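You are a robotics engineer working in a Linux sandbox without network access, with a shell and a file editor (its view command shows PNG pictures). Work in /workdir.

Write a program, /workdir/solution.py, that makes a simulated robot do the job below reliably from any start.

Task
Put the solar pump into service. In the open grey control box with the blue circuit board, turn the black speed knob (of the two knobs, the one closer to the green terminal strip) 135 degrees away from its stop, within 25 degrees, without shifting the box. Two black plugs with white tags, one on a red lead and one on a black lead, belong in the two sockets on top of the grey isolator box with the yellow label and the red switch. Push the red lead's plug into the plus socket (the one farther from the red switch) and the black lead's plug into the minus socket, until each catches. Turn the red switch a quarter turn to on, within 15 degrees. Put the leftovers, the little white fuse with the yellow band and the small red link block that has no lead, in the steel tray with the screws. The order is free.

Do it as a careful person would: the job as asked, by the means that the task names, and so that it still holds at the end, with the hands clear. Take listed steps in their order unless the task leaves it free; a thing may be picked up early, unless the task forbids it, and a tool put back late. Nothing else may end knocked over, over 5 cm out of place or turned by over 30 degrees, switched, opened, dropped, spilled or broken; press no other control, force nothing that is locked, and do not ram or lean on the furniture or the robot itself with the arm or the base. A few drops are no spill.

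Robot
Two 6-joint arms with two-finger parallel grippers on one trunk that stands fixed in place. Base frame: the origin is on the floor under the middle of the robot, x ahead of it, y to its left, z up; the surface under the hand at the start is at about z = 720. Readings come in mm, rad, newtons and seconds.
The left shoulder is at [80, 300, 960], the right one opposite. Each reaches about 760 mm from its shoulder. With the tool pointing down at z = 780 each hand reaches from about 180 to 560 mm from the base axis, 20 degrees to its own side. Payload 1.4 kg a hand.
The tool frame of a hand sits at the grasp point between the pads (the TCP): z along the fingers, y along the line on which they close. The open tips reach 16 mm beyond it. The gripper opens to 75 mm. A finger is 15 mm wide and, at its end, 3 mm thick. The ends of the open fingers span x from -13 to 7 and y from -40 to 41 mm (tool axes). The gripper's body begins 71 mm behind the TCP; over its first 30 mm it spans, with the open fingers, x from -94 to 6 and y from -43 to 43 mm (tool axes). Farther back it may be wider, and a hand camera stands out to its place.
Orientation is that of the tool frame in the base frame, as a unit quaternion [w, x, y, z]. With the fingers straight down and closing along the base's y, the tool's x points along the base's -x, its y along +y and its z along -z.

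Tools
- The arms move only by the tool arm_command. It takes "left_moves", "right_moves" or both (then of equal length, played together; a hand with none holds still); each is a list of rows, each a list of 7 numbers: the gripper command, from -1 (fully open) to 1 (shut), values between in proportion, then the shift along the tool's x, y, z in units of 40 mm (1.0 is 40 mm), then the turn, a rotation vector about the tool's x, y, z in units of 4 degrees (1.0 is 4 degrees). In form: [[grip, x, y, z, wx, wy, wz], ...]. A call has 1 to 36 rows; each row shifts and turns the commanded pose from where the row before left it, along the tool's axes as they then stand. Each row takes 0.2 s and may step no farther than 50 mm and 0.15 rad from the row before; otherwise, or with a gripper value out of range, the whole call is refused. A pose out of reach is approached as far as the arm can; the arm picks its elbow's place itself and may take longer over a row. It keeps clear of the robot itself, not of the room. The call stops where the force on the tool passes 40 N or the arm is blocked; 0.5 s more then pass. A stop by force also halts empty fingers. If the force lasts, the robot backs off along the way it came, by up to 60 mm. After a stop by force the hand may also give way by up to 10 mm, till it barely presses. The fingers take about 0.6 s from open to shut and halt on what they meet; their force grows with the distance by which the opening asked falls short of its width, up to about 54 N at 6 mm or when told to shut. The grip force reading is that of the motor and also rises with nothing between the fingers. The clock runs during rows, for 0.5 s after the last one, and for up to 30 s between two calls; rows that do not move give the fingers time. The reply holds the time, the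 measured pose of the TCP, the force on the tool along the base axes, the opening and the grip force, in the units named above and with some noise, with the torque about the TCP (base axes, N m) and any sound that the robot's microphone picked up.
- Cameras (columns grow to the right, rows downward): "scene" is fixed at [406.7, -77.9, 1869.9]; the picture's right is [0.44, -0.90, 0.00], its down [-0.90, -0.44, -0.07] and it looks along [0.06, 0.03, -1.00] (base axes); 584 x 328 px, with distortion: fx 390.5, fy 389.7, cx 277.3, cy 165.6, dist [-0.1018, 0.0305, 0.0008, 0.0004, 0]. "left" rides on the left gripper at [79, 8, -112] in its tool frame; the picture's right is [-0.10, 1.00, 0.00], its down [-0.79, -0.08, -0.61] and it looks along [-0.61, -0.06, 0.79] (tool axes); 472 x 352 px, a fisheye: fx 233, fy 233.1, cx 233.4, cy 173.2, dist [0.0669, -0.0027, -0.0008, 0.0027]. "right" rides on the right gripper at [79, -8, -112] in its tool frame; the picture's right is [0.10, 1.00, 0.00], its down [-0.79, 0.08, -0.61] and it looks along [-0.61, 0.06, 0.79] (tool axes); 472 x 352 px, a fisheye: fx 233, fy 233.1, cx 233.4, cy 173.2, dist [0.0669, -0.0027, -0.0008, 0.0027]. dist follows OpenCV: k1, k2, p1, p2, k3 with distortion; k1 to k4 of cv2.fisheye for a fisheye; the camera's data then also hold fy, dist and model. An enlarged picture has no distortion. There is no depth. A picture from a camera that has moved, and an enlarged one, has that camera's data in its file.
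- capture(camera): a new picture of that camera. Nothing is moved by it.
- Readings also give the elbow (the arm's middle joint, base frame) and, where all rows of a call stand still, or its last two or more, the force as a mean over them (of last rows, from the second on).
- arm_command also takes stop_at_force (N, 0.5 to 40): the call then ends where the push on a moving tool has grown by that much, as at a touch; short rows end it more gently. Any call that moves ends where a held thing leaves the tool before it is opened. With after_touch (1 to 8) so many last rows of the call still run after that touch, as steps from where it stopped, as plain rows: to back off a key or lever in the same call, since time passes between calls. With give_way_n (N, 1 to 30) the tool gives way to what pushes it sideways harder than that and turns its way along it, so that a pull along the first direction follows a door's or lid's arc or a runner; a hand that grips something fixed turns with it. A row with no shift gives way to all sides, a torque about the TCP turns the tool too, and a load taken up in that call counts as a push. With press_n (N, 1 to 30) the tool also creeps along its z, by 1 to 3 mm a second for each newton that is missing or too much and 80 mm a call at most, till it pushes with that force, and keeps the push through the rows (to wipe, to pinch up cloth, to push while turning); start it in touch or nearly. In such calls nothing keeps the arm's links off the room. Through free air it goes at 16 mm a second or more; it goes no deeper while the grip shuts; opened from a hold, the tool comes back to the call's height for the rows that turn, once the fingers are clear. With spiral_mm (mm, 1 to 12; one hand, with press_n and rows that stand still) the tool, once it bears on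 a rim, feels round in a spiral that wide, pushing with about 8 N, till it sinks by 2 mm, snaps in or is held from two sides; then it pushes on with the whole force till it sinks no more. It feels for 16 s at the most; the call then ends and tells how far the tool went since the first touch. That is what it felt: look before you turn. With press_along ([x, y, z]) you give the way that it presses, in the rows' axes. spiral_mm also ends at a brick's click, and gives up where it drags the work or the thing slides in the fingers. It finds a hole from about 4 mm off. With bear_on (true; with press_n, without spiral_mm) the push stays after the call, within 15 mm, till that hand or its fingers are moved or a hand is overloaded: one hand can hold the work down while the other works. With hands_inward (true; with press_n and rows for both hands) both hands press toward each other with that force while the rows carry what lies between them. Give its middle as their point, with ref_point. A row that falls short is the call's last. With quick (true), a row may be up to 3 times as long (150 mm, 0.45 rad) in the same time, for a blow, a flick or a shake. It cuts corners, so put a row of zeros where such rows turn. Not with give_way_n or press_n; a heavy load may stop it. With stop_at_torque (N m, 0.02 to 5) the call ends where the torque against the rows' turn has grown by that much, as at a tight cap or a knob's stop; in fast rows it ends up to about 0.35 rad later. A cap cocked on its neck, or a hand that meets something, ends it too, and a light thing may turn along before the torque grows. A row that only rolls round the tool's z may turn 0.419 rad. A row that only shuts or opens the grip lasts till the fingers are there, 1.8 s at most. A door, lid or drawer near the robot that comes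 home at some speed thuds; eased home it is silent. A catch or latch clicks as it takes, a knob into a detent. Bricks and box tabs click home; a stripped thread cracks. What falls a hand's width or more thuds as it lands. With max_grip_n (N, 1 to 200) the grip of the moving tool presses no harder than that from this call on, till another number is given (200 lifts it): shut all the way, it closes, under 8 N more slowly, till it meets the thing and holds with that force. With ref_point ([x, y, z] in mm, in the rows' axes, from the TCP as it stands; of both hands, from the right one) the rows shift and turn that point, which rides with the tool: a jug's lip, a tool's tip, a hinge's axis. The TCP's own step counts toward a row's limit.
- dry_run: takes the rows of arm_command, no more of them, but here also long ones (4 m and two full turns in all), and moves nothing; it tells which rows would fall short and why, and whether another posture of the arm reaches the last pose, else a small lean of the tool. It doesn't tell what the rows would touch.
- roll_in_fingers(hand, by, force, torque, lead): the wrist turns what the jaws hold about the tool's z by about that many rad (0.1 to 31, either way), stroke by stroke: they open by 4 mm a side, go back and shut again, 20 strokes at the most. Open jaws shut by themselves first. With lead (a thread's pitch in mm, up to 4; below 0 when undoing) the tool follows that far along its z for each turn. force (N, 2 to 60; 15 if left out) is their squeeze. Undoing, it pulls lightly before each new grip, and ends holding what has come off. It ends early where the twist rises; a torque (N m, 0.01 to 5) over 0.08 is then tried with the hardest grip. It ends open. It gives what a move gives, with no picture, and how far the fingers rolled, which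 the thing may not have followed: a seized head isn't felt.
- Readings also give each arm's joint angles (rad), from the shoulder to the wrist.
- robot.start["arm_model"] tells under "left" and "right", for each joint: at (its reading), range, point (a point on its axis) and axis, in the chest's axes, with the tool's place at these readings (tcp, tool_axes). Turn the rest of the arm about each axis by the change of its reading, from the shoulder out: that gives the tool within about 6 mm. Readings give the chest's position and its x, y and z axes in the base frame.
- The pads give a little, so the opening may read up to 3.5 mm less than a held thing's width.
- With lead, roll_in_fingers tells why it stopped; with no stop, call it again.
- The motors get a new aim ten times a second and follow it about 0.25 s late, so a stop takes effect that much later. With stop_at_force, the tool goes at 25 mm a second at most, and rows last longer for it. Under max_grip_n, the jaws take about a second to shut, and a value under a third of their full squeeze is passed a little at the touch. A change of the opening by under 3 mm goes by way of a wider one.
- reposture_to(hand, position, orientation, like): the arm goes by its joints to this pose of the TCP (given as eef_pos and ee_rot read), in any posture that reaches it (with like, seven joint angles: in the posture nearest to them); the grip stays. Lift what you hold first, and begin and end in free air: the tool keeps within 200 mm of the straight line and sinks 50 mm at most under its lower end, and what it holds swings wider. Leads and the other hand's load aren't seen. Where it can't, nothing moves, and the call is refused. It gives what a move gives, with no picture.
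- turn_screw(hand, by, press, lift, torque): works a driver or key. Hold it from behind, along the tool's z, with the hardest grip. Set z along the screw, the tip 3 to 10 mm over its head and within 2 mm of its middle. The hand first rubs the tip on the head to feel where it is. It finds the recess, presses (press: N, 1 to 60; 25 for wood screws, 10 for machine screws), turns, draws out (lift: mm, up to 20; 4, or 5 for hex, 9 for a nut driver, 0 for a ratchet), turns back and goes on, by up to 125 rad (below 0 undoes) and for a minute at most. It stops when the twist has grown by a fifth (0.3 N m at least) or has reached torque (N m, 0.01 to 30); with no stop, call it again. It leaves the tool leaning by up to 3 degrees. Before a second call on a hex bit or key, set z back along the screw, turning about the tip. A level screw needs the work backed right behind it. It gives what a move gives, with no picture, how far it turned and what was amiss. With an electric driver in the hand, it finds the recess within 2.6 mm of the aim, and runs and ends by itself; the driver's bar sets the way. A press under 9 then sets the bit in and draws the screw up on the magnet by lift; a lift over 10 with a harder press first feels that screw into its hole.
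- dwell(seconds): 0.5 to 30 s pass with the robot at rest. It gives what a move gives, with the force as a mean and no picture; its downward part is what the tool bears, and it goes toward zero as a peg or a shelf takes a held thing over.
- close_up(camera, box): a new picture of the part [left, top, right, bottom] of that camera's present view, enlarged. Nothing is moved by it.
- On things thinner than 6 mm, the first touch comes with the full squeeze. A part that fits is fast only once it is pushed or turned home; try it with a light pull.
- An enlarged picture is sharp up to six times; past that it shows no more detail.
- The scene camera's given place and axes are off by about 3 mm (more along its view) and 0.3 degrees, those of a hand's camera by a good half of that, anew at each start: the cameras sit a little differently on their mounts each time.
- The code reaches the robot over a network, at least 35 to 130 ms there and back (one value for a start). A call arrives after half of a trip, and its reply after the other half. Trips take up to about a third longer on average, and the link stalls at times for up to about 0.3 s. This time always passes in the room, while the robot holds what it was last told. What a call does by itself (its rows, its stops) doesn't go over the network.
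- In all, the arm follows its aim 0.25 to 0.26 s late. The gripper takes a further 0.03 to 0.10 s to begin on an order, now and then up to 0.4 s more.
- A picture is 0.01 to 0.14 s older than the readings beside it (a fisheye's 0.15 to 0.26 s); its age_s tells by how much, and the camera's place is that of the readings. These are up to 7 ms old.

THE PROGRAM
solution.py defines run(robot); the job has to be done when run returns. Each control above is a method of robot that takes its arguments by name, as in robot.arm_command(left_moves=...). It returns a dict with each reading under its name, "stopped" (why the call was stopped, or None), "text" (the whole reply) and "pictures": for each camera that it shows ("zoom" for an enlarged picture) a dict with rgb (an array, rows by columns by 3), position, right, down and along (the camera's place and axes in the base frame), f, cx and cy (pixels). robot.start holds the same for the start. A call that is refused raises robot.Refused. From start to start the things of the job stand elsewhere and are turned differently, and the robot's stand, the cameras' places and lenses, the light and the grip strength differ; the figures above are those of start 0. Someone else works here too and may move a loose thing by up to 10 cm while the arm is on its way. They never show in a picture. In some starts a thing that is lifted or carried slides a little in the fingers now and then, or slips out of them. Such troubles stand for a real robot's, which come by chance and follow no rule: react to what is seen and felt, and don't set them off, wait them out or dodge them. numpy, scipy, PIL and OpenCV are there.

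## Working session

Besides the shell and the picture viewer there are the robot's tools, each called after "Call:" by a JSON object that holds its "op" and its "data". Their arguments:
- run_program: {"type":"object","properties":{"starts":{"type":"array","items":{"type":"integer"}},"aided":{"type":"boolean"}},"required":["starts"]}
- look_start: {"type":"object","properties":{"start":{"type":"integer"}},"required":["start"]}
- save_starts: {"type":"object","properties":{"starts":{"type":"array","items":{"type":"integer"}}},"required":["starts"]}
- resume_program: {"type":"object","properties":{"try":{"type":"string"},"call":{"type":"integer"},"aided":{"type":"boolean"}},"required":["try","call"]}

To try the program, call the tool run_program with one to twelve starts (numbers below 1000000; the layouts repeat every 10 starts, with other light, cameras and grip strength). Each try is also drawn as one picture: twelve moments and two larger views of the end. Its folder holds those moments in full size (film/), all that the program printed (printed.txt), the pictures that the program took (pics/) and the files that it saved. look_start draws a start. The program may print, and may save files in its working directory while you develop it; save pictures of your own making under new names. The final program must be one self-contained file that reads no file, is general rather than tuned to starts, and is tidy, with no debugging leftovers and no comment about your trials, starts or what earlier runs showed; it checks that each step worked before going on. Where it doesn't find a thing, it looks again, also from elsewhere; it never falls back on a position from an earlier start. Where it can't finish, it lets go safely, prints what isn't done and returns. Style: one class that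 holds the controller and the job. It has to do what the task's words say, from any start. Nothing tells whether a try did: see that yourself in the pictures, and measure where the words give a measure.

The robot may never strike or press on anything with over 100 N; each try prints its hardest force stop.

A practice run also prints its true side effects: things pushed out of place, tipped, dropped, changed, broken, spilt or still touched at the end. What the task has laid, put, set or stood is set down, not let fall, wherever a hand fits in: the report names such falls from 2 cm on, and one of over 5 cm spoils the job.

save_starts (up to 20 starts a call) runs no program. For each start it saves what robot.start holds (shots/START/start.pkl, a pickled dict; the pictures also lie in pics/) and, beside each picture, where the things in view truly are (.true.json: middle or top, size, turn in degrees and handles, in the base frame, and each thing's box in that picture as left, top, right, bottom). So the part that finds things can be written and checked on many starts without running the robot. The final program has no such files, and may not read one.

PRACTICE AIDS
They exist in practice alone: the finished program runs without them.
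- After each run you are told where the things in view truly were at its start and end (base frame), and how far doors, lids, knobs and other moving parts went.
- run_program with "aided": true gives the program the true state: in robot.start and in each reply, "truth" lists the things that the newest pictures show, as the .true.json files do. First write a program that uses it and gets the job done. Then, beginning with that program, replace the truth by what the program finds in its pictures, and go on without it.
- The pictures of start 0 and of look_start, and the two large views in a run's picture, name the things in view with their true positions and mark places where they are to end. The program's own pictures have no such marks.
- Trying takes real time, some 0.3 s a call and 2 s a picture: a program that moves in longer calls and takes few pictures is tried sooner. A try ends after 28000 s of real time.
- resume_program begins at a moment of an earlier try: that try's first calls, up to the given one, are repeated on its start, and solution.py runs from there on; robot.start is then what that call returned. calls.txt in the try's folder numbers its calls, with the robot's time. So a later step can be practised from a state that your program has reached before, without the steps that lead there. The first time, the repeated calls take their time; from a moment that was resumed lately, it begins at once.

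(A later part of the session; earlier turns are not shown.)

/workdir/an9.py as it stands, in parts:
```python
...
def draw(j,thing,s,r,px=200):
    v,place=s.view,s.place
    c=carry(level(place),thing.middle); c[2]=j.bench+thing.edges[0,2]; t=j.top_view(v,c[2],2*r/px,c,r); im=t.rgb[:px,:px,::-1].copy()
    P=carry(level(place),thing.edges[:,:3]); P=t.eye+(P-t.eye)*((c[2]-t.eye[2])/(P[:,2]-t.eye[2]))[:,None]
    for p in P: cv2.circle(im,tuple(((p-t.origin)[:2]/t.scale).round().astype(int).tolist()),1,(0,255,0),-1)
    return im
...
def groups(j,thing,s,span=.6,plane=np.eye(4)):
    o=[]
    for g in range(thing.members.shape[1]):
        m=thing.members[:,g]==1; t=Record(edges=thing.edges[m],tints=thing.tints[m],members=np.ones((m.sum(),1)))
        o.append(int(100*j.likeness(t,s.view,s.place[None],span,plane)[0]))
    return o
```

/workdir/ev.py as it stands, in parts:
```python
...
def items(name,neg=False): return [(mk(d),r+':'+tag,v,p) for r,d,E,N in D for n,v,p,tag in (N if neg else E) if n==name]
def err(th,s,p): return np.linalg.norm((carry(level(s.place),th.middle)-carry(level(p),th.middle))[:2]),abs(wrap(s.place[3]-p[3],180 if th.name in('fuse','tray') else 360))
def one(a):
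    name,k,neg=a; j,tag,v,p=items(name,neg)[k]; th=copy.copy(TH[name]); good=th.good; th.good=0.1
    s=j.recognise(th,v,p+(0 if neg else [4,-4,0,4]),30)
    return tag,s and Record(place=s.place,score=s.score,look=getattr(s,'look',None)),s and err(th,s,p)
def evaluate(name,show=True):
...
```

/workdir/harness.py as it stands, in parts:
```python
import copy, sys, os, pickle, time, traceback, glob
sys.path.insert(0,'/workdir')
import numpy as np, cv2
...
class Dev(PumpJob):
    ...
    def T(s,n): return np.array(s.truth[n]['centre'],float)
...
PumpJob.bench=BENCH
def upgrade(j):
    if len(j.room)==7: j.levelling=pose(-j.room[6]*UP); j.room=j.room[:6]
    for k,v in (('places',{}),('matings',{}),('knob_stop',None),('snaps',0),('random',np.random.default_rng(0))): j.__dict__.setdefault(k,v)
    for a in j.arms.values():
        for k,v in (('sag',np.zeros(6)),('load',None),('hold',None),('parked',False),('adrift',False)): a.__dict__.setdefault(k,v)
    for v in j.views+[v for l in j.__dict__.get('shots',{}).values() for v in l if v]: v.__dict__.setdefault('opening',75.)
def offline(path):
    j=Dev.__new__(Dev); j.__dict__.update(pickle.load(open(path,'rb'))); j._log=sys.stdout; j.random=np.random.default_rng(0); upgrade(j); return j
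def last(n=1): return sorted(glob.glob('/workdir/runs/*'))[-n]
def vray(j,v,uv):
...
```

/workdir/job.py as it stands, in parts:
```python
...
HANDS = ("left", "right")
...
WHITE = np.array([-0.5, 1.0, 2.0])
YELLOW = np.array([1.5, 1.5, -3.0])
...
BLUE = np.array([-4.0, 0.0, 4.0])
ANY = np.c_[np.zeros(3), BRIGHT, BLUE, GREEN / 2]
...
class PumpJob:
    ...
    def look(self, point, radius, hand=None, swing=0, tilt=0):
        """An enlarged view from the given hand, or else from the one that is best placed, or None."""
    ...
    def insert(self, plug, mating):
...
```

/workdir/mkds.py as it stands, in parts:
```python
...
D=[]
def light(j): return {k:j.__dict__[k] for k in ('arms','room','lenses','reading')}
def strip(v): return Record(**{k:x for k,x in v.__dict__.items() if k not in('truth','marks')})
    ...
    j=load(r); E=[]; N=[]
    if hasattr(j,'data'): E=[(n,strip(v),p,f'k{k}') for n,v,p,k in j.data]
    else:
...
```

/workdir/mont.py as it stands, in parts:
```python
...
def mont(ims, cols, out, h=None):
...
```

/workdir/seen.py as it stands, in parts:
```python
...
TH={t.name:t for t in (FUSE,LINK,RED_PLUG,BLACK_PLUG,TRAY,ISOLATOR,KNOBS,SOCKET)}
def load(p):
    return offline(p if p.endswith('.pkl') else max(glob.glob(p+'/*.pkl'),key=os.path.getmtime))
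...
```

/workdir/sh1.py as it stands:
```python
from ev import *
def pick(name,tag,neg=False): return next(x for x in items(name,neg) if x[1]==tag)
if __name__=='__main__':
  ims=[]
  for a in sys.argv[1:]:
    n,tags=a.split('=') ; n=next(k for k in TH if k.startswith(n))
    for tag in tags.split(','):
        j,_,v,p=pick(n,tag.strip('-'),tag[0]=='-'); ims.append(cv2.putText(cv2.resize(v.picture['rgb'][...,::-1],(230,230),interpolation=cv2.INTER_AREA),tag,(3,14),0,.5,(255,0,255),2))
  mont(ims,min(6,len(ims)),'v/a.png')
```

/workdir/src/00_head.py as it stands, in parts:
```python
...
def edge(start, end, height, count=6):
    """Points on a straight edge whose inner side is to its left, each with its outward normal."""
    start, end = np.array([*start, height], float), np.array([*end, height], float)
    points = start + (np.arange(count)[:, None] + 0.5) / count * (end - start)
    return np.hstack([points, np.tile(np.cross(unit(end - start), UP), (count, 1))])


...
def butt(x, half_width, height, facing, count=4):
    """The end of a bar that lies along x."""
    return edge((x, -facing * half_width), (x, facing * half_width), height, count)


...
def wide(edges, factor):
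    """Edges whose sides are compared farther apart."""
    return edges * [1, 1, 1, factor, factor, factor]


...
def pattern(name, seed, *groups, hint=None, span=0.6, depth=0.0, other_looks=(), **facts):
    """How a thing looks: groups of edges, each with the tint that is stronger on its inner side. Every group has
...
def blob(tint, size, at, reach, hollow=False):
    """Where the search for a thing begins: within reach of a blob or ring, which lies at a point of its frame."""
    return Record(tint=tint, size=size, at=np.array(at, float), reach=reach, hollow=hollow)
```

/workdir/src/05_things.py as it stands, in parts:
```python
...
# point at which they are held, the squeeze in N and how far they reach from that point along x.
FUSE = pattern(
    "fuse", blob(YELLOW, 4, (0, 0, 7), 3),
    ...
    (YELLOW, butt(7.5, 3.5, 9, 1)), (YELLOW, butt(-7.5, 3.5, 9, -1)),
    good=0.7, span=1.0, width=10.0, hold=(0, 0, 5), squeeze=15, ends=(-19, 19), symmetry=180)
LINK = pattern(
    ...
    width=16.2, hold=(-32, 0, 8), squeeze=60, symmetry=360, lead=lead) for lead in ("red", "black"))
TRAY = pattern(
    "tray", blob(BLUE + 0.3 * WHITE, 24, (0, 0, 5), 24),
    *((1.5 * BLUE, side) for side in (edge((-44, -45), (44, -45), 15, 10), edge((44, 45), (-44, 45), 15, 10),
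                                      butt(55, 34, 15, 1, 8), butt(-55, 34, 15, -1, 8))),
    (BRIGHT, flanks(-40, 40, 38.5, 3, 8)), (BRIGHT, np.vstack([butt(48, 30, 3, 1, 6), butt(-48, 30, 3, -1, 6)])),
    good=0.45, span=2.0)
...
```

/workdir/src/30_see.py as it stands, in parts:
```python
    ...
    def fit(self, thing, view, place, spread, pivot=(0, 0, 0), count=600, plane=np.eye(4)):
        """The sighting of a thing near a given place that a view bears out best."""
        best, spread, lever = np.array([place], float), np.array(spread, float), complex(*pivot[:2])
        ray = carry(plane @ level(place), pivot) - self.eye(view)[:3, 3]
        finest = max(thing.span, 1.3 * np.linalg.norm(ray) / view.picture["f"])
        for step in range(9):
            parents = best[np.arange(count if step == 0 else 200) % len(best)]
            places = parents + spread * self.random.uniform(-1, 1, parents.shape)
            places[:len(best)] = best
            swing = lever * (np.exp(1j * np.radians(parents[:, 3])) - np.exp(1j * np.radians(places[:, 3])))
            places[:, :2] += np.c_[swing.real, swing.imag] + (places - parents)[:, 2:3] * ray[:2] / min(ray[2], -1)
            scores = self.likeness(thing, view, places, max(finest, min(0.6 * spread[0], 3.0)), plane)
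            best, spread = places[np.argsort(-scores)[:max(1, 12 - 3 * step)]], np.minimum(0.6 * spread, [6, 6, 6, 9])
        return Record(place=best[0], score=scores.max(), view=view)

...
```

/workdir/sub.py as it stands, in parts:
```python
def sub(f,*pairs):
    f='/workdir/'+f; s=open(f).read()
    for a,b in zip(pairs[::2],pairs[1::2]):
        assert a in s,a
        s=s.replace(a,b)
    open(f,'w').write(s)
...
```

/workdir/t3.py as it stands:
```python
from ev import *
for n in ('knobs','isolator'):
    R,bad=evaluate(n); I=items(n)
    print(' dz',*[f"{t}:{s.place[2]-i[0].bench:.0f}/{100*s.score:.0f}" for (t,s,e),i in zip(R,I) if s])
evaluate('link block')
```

```bash
cd /workdir && cat > /tmp/p6.py <<'EOF'
import sys,re,glob; sys.path.insert(0,'/workdir')
from sub import *
sub('harness.py',"upgrade(j); return j\ndef last","""upgrade(j)
    f=os.path.dirname(path)+'/recal.dat'
    if os.path.exists(f):
        E,j.room,j.levelling,plays=pickle.load(open(f,'rb'))
        for h in HANDS: j.arms[h].errors=E[h]
        for v,p in zip(j.views,plays): v.play=p
    return j
def last""")
sub('mkds.py',"('arms','room','lenses','reading')","('arms','room','lenses','reading','levelling')","E=[(n,strip(v),p,f'k{k}')","E=[(n,strip(v),p*[1,1,0,1]+[0,0,720,0],f'k{k}')")
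sub('src/05_things.py','''FUSE = pattern(''','''GLARING_FUSE = pattern(
    "fuse whose band is washed out", blob(YELLOW, 4, (0, 0, 7), 7),
    *((ANY, wide(edge((side * first, -side * 5.2), (side * last, -side * 5.2), 5, 4), 1.3))
      for side in (-1, 1) for first, last in ((-18, -11), (-9, 9), (11, 18))),
    *((ANY, wide(butt(side * 19, 3, 8.5, side), 1.5)) for side in (-1, 1)),
    (WHITE, np.vstack([butt(side * 10, 3, 9.5, side) for side in (-1, 1)])), span=0.8)
FUSE = pattern(''','''    good=0.7, span=1.0, width=10.0''','''    other_looks=[GLARING_FUSE], good=0.6, span=1.0, width=10.0''',
'''TRAY = pattern(''','''TRAY_SIDES = (edge((-44, -45), (44, -45), 15, 10), edge((44, 45), (-44, 45), 15, 10), butt(55, 34, 15, 1, 8),
              butt(-55, 34, 15, -1, 8))
TRAY = pattern(''','''    *((1.5 * BLUE, side) for side in (edge((-44, -45), (44, -45), 15, 10), edge((44, 45), (-44, 45), 15, 10),
                                      butt(55, 34, 15, 1, 8), butt(-55, 34, 15, -1, 8))),
''','''    *((1.5 * BLUE, side) for side in TRAY_SIDES),
''')
sub('src/30_see.py','score=scores.max(), view=view)','score=scores.max(), view=view, look=thing)')
sub('ev.py',"look=getattr(s,'look',None))","look=s.look.name)")
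EOF
python3 /tmp/p6.py && ./build.sh && export OMP_NUM_THREADS=1 && python3 mkds.py >/dev/null && python3 t3.py | cut -c1-520 && cat > t6.py <<'EOF'
from sh1 import *
def best(j,T,v,p,n=6000): return j.fit(T,v,p,[12,12,0,8],T.middle,n)
def test(name,T,worst=6,pic=True):
    I=items(name); R=[best(j,T,v,p) for j,t,v,p in I]; sc=np.array([s.score for s in R]); print(T.name,np.round(100*np.percentile(sc,[0,5,25,50])))
    ims=[]
    for k in np.argsort(sc)[:worst]:
        j,t,v,p=I[k]; print(' ',t,round(sc[k],2),np.round(err(TH[name],R[k],p)),groups(j,T,R[k],T.span)); ims.append(draw(j,T,R[k],T.radius+10,230))
    return ims,dict(zip([i[1] for i in I],sc))
if __name__=='__main__':
    ims,sc=test('fuse',GLARING_FUSE); print({k:round(v,2) for k,v in sc.items() if k[:2] in('19','32','34')})
    ims+=test('tray',TRAY)[0]; mont(ims,6,'v/a.png')
EOF
python3 t6.py
```

```text
knobs 32 pct [54.0, 75.0, 83.0, 87.0] good 0.55 BAD 38:k1=0.54/1mm0d 1 NEG []
 dz 10:c146:2/90 11:c170:-0/88 12:c169:2/89 13:c176:6/84 14:c176:1/88 15:c188:4/85 16:c166:3/88 16:c169:2/87 17:c763:2/86 18:c495:-1/88 19:c501:4/87 23:c172:0/89 30:k0:4/89 30:k1:4/87 31:k0:2/89 31:k1:2/76 32:k0:3/85 32:k1:4/82 33:k0:11/84 33:k1:7/80 34:k0:5/89 34:k1:6/79 35:k0:-2/88 35:k1:-1/73 36:k0:7/87 36:k1:7/81 37:k0:-0/86 37:k1:-0/84 38:k0:5/81 38:k1:3/54 39:k0:3/89 39:k1:2/87
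isolator 31 pct [54.0, 57.0, 62.0, 66.0] good 0.43 BAD 0 NEG []
 dz 10:c180:2/76 11:c223:3/66 12:c223:0/74 13:c227:3/70 14:c211:2/59 15:c242:3/61 16:c418:3/73 17:c797:3/76 18:c549:4/62 19:c551:-0/77 23:c207:6/71 30:k0:0/77 30:k1:-1/68 31:k0:2/66 31:k1:2/61 32:k0:-1/75 32:k1:-2/62 33:k0:5/71 33:k1:9/59 34:k0:2/64 34:k1:-0/56 35:k0:2/65 35:k1:-3/62 36:k0:2/74 36:k1:3/67 37:k0:1/70 37:k1:-2/59 38:k0:6/65 38:k1:9/54 39:k0:2/75 39:k1:-0/64
link block 51 pct [36.0, 78.0, 86.0, 89.0] good 0.58 BAD 32:k0=0.54/14mm5d 32:k1=0.36/15mm176d 2 NEG []
fuse whose band is washed out [31. 35. 44. 55.]
  39:k0 0.31 [4. 5.] [11, 76, 90, 95, 69, 15, 71, 8, 42]
  32:k0 0.33 [11.  3.] [2, 6, 77, 93, 93, 59, 51, 82, 38]
  35:k1 0.35 [10.  6.] [94, 40, 30, 22, 71, 93, 16, 93, 41]
  14:c93 0.35 [7. 1.] [94, 58, 15, 15, 71, 95, 27, 71, 49]
  30:k2 0.37 [10.  2.] [93, 72, 25, 20, 58, 95, 14, 81, 52]
  36:k2 0.37 [13.  8.] [66, 38, 76, 85, 62, 32, 36, 26, 37]
{'19:c87': np.float64(0.58), '32:k0': np.float64(0.33), '32:k1': np.float64(0.47), '32:k2': np.float64(0.6), '34:k0': np.float64(0.64), '34:k1': np.float64(0.61), '34:k2': np.float64(0.44)}
tray [38. 44. 61. 77.]
  35:k1 0.38 [1. 1.] [23, 44, 48, 67, 43, 80]
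  37:k1 0.42 [4. 0.] [57, 74, 63, 16, 75, 47]
  17:c82 0.44 [3. 0.] [63, 68, 61, 34, 77, 30]
  37:k0 0.45 [5. 1.] [68, 79, 65, 18, 78, 46]
  15:c115 0.45 [8. 0.] [32, 72, 59, 60, 38, 80]
  15:c83 0.48 [10.  1.] [36, 64, 59, 56, 48, 71]
```

View /workdir/v/a.png

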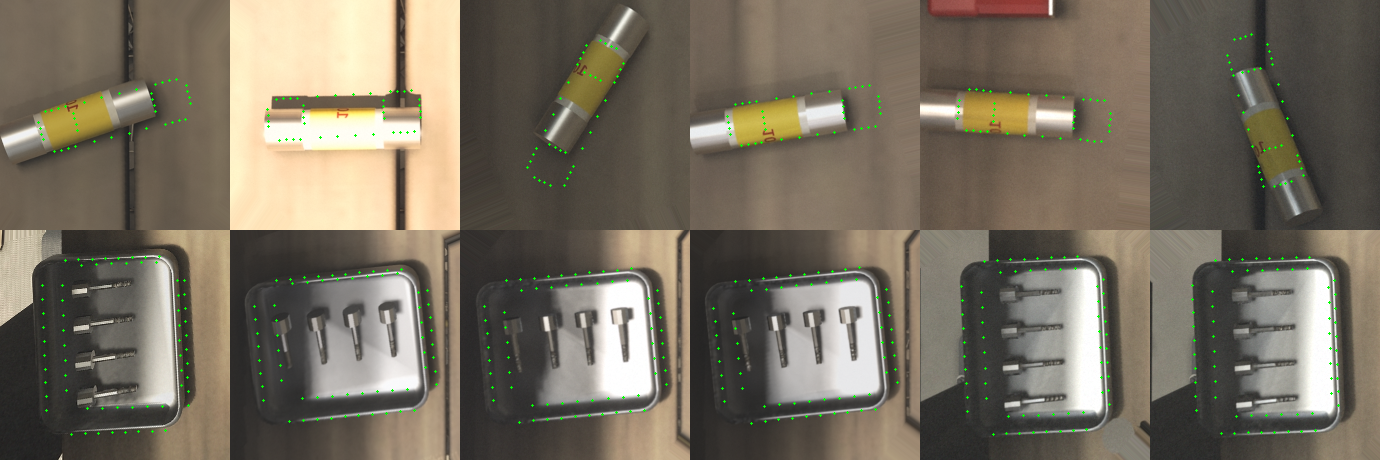

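```bash
cd /workdir; ls; wc -l src/*.py; cat build.sh; cat src/00_head.py src/05_things.py
```

```text
__pycache__
an1.py
an10.py
an11.py
an12.py
an13.py
an14.py
an15.py
an16.py
an17.py
an18.py
an19.py
an2.py
an20.py
an21.py
an22.py
an23.py
an24.py
an3.py
an4.py
an5.py
an6.py
an7.py
an8.py
an9.py
ba.py
ba2.py
ba3.py
build.sh
dev.py
devjob.py
ds.py
ds_close.pkl
ev.py
exp_insert.py
harness.py
job.py
kin.py
lg.sh
mkds.py
mont.py
mz.sh
pics
reg.py
runs
seen.py
sh1.py
shots
solution.py
src
start0
sub.py
t1.py
t2.py
t3.py
t4.py
t5.py
t6.py
v
  187 src/00_head.py
   74 src/05_things.py
  262 src/10_core.py
  264 src/20_cam.py
   91 src/30_see.py
   76 src/35_find.py
  137 src/40_handle.py
  342 src/50_job.py
 1433 total
#!/bin/bash
cd /workdir; cat src/*.py > job.py; python3 -c "import job"
"""Puts the solar pump into service: leftovers in the tray, knob set, plugs in, isolator on.

Lengths are in mm and angles in degrees, except joint angles (rad). Poses are 4x4 matrices in the
base frame. The arms' readings are corrected by a model that is fitted to the cameras' pictures.
"""
from types import SimpleNamespace as Record

import cv2
import numpy as np
from scipy import sparse
from scipy.interpolate import CubicSpline
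from scipy.spatial.transform import Rotation

KNOB_TURN, SWITCH_TURN = 135.0, 90.0

HANDS = ("left", "right")
SIDE = {"left": 1, "right": -1}
JOINTS = [0, 1, 3, 4, 5, 6]
UP = np.array([0.0, 0.0, 1.0])
BENCH = 720.0
BENCH_AREA = (130, 860, -560, 620)
STAND_FRONT, STAND_TOP = 170.0, 868.0
FINGER_TIP = 16.0
FULL_OPENING = 75.0
LINK_MASSES = (0.0, 1.2, 1.0, 0.45, 0.4, 0.7)
JOINT_STIFFNESS = np.array([80.0, 80.0, 80.0, 10.0, 10.0, 10.0])
DEAD_BAND = np.radians([0.2, 0.62, 0.45, 0.42, 0.3, 0.28])
RUN_UP = np.radians([1.0, 1.6, 1.5, 2.0, 1.6, 1.6])

# Corners of the gripper's body, its camera and the wrist, in the tool frame.
HAND_OUTLINE = np.array([(x, side * y, z) for side in (-1, 1) for x, y, z in (
    (-94, 30, -71), (-94, 30, -130), (-60, 45, -71), (-60, 45, -130), (6, 43, -71), (6, 43, -110), (93, 22, -98),
    (93, 22, -127), (-44, 45, -170), (-100, 25, -170))], float)

# Expected spread of the unknowns: the scene camera's turn and shift; for each arm its joint offsets, joint sag,
# base turn and shift and camera turn and shift; for each picture the play in the joints.
ROOM_SPREAD = np.r_[np.radians([0.3] * 3), 3, 3, 5]
ARM_SPREAD = np.r_[np.radians([1, 1.5, 1.5, 3, 3, 3] + [0.15] * 6 + [0.4] * 3), [7] * 3,
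                   np.radians([0.17] * 3), [1.7] * 3]
PLAY_SPREAD = np.radians([0.15] * 6)

# Tints: weights on the logarithms of red, green and blue. ANY stands for a change of colour in any one way.
BRIGHT = np.array([1.0, 1.0, 1.0])
DARK = np.array([-2.5, -0.5, 0.0])
WHITE = np.array([-0.5, 1.0, 2.0])
YELLOW = np.array([1.5, 1.5, -3.0])
RED = np.array([3.0, -2.0, -1.0])
GREEN = np.array([-3.0, 6.0, -3.0])
BLUE = np.array([-4.0, 0.0, 4.0])
ANY = np.c_[np.zeros(3), BRIGHT, BLUE, GREEN / 2]


def other(hand):
    return HANDS[1 - HANDS.index(hand)]


def unit(vector):
    return vector / np.linalg.norm(vector, axis=-1, keepdims=True)


def rotation(vector):
    return cv2.Rodrigues(np.array(vector, float))[0]


def rotation_vector(matrix):
    return Rotation.from_matrix(matrix).as_rotvec()


def about(axis, degrees):
    return rotation(np.radians(degrees) * np.eye(3)["xyz".index(axis)])


def heading(degrees):
    return np.array([np.cos(np.radians(degrees)), np.sin(np.radians(degrees)), 0.0])


def bearing(vector):
    return np.degrees(np.arctan2(vector[1], vector[0]))


def wrap(degrees, period=360.0):
    return (degrees + period / 2) % period - period / 2


def pose(position=(0, 0, 0), axes=np.eye(3)):
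    result = np.eye(4)
    result[:3, :3], result[:3, 3] = axes, position
    return result


def shifted(frame, shift):
    return pose(frame[:3, 3] + shift, frame[:3, :3])


def carry(frame, points):
    return np.asarray(points) @ frame[:3, :3].T + frame[:3, 3]


def pointing(azimuth, tilt, roll=0.0):
    """Tool axes: fingers down, swung out by tilt toward azimuth, then rolled."""
    return about("z", azimuth) @ about("y", -tilt) @ np.diag([-1.0, 1.0, -1.0]) @ about("z", roll)


def blend(first, second, share):
    swing = rotation_vector(second[:3, :3] @ first[:3, :3].T)
    return pose(first[:3, 3] + share * (second[:3, 3] - first[:3, 3]), rotation(share * swing) @ first[:3, :3])


def gap(first, second):
    """Distance and angle between two poses."""
    return (np.linalg.norm(first[:3, 3] - second[:3, 3]),
            np.degrees(np.linalg.norm(rotation_vector(first[:3, :3] @ second[:3, :3].T))))


def level(place):
    """The pose that belongs to a place: x, y, z and turn."""
    return pose(place[:3], about("z", place[3]))


def meeting_point(lines):
    """The point nearest to some lines, each given by two points."""
    across = [np.eye(3) - np.outer(unit(end - start), unit(end - start)) for start, end in lines]
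    return np.linalg.solve(sum(across), sum(matrix @ line[0] for matrix, line in zip(across, lines)))


def blur(image, sigma):
    return cv2.GaussianBlur(image, (0, 0), sigma)


def local_mean(image, valid, sigma):
    weight = valid.astype(np.float32)
    return blur(image * weight, sigma) / (blur(weight, sigma) + 1e-6)


def edge(start, end, height, count=6):
    """Points on a straight edge whose inner side is to its left, each with its outward normal."""
    start, end = np.array([*start, height], float), np.array([*end, height], float)
    points = start + (np.arange(count)[:, None] + 0.5) / count * (end - start)
    return np.hstack([points, np.tile(np.cross(unit(end - start), UP), (count, 1))])


def flanks(first, last, half_width, height, count=6):
    """Both long edges of a bar that lies along x."""
    return np.vstack([edge((first, -half_width), (last, -half_width), height, count),
                      edge((last, half_width), (first, half_width), height, count)])


def butt(x, half_width, height, facing, count=4):
    """The end of a bar that lies along x."""
    return edge((x, -facing * half_width), (x, facing * half_width), height, count)


def circle(middle, radius, height, first=0, last=360, count=16):
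    normals = np.array([heading(first + (i + 0.5) / count * (last - first)) for i in range(count)])
    return np.hstack([np.array([*middle, height]) + radius * normals, normals])


def wide(edges, factor):
    """Edges whose sides are compared farther apart."""
    return edges * [1, 1, 1, factor, factor, factor]


def ring(tint, middle, inner, outer, height):
    return (tint, circle(middle, outer, height)), (-tint, circle(middle, inner, height))


def pattern(name, seed, *groups, hint=None, span=0.6, depth=0.0, other_looks=(), **facts):
    """How a thing looks: groups of edges, each with the tint that is stronger on its inner side. Every group has
    to show; a hint is a group that may be missing. Its height is told from its size, within depth."""
    sizes = np.array([len(edges) for _, edges in groups])
    members = np.repeat(np.eye(len(sizes)), sizes, 0)
    if hint:
        groups += (hint,)
        members = np.vstack([members, np.tile(0.3 * sizes / len(hint[1]), (len(hint[1]), 1))])
    edges = np.vstack([edges for _, edges in groups])
    middle = (edges[:, :3].min(0) + edges[:, :3].max(0)) / 2
    tints = np.vstack([[tint if tint is ANY else np.outer(tint, [1, 0, 0, 0])] * len(edges) for tint, edges in groups])
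    return Record(name=name, seed=seed, span=span, depth=depth, other_looks=other_looks, edges=edges, members=members,
                  tints=np.float32(tints), middle=middle, radius=np.linalg.norm(edges[:, :3] - middle, axis=1).max(),
                  **facts)


def blob(tint, size, at, reach, hollow=False):
    """Where the search for a thing begins: within reach of a blob or ring, which lies at a point of its frame."""
    return Record(tint=tint, size=size, at=np.array(at, float), reach=reach, hollow=hollow)


# The things, each in its own frame: x along it and z up from the bench. Those that are handled have a width, the
# point at which they are held, the squeeze in N and how far they reach from that point along x.
GLARING_FUSE = pattern(
    "fuse whose band is washed out", blob(YELLOW, 4, (0, 0, 7), 7),
    *((ANY, wide(edge((side * first, -side * 5.2), (side * last, -side * 5.2), 5, 4), 1.3))
      for side in (-1, 1) for first, last in ((-18, -11), (-9, 9), (11, 18))),
    *((ANY, wide(butt(side * 19, 3, 8.5, side), 1.5)) for side in (-1, 1)),
    (WHITE, np.vstack([butt(side * 10, 3, 9.5, side) for side in (-1, 1)])), span=0.8)
FUSE = pattern(
    "fuse", blob(YELLOW, 4, (0, 0, 7), 3),
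    (YELLOW, edge((-6.5, -5), (6.5, -5), 5)), (YELLOW, edge((6.5, 5), (-6.5, 5), 5)),
    (YELLOW, butt(7.5, 3.5, 9, 1)), (YELLOW, butt(-7.5, 3.5, 9, -1)),
    other_looks=[GLARING_FUSE], good=0.6, span=1.0, width=10.0, hold=(0, 0, 5), squeeze=15, ends=(-19, 19), symmetry=180)
LINK = pattern(
    "link block", blob(RED, 6, (-6, 0, 10), 7),
    (RED, edge((-15, -7.5), (14, -7.5), 9, 8)), (RED, edge((14, 7.5), (-15, 7.5), 9, 8)), (RED, butt(-16, 7, 9, -1, 6)),
    (RED, wide(np.vstack([edge((14, -7), (14, -3.5), 11, 2), edge((14, 3.5), (14, 7), 11, 2)]), 3)),
    (-RED, np.vstack([flanks(0, 12, 2.5, 9, 4), butt(-3, 2, 9, -1, 2)])),
    good=0.58, span=1.0, width=16.0, hold=(0, 0, 6), squeeze=20, ends=(-26, 16), symmetry=360)
PLUG_BODY = np.vstack([flanks(-56, -11, 8.1, 8, 10), flanks(-8, -1, 5, 8, 2), butt(0, 4, 8, 1)])
ROLLED_PLUG = pattern(
    "plug whose tag points any way", blob(-BRIGHT, 7, (-35, 0, 8), 18),
    (-BRIGHT, PLUG_BODY), (-BRIGHT, wide(PLUG_BODY[:20], 4)), (-BRIGHT, wide(PLUG_BODY[20:], 3)),
    (WHITE, wide(flanks(-77, -68, 3.5, 8, 3), 1.5)), (WHITE, wide(butt(-66, 2.5, 10, 1, 3), 2)),
    (WHITE, wide(butt(-86, 2, 10, -1, 3), 4)))
RED_PLUG, BLACK_PLUG = (pattern(
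    f"{lead} lead's plug", blob(WHITE, 5, (-84, -8, 8), 5),
    (WHITE, edge((-67, 3.5), (-85, 3.5), 8)), (WHITE, edge((-76, -3.5), (-67, -3.5), 8, 3)),
    (WHITE, butt(-66, 2.5, 10, 1, 3)), (WHITE, butt(-85.5, 2.5, 10, -1, 3)),
    (WHITE, np.vstack([edge((-92, -5), (-92, -17), 8, 4), edge((-91, -17.5), (-79, -17.5), 8, 4),
                       edge((-78, -17), (-78, -6), 8, 4)])),
    (-WHITE, np.vstack([edge((-83.8, -15), (-83.8, -6), 8, 2), edge((-86.2, -6), (-86.2, -15), 8, 2)])),
    hint=(-BRIGHT, PLUG_BODY), other_looks=[ROLLED_PLUG], good=0.55,
    width=16.2, hold=(-32, 0, 8), squeeze=60, symmetry=360, lead=lead) for lead in ("red", "black"))
TRAY_SIDES = (edge((-44, -45), (44, -45), 15, 10), edge((44, 45), (-44, 45), 15, 10), butt(55, 34, 15, 1, 8),
              butt(-55, 34, 15, -1, 8))
TRAY = pattern(
    "tray", blob(BLUE + 0.3 * WHITE, 24, (0, 0, 5), 24),
    *((1.5 * BLUE, side) for side in TRAY_SIDES),
    (BRIGHT, flanks(-40, 40, 38.5, 3, 8)), (BRIGHT, np.vstack([butt(48, 30, 3, 1, 6), butt(-48, 30, 3, -1, 6)])),
    good=0.45, span=2.0)
SOCKET_PLACES = {"red": (-25, 125.3, 71), "black": (-25, 79.3, 71)}
ISOLATOR = pattern(
    "isolator", blob(RED, 13, (0, 0, 72), 10),
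    (YELLOW, circle((0, 0), 26.3, 64)), (RED, circle((0, 0), 18, 68)),
    *((-BRIGHT, circle(place[:2], 12.5, 65)) for place in SOCKET_PLACES.values()),
    good=0.43, span=2.0, depth=14)
SOCKET = pattern(
    "socket", blob(YELLOW + BRIGHT, 2.25, (0, 0, 71), 1, hollow=True), *ring(YELLOW + BRIGHT, (0, 0), 1.5, 2.8, 71),
    good=0.5)
SWITCH_MARK = pattern(
    "switch's mark", None, (WHITE, edge((10, -1.1), (21, -1.1), 91)), (WHITE, edge((21, 1.1), (10, 1.1), 91)),
    (WHITE, butt(8.5, 0.5, 91, -1)), good=0.5, span=1.0)
KNOBS = pattern(
    "knobs", blob(BRIGHT, 5.5, (0, 0, 59.5), 0.5, hollow=True),
    *ring(BRIGHT, (0, 0), 4.7, 6.2, 59.5), *ring(BRIGHT, (32.3, 0), 4.7, 6.2, 59.5),
    (GREEN, wide(edge((-28.3, 12), (-28.3, 45), 45, 12), 3)),
    good=0.55, depth=14)
KNOB_FACE = pattern("knob's face", None, (-BRIGHT, circle((0, 0), 4.7, 59.5, count=32)), span=0.4)
HELD_PLUG = pattern(
    "held plug", None,
    (DARK, flanks(-7.5, -1, 5.1, 0, 5)), (DARK, butt(0, 3, 4, 1)), (DARK, wide(flanks(-23, -11, 8.5, 0), 2)),
    good=0.45)
STANDING_PLUG = pattern(
    "standing plug", None,
    (DARK, wide(flanks(-56, -16, 8.4, 0, 10), 2)), (DARK, wide(flanks(-65, -63, 5.5, 0, 2), 3)),
    (WHITE, wide(butt(-66, 2, 3, 1), 2)),
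    good=0.5)

# A plug's axis in its frame, and how it stands tip down in a socket's frame, whose x points away from the arm.
PLUG_AXIS = pose(8 * UP)
UPRIGHT = about("z", 180) @ about("y", 90)
```

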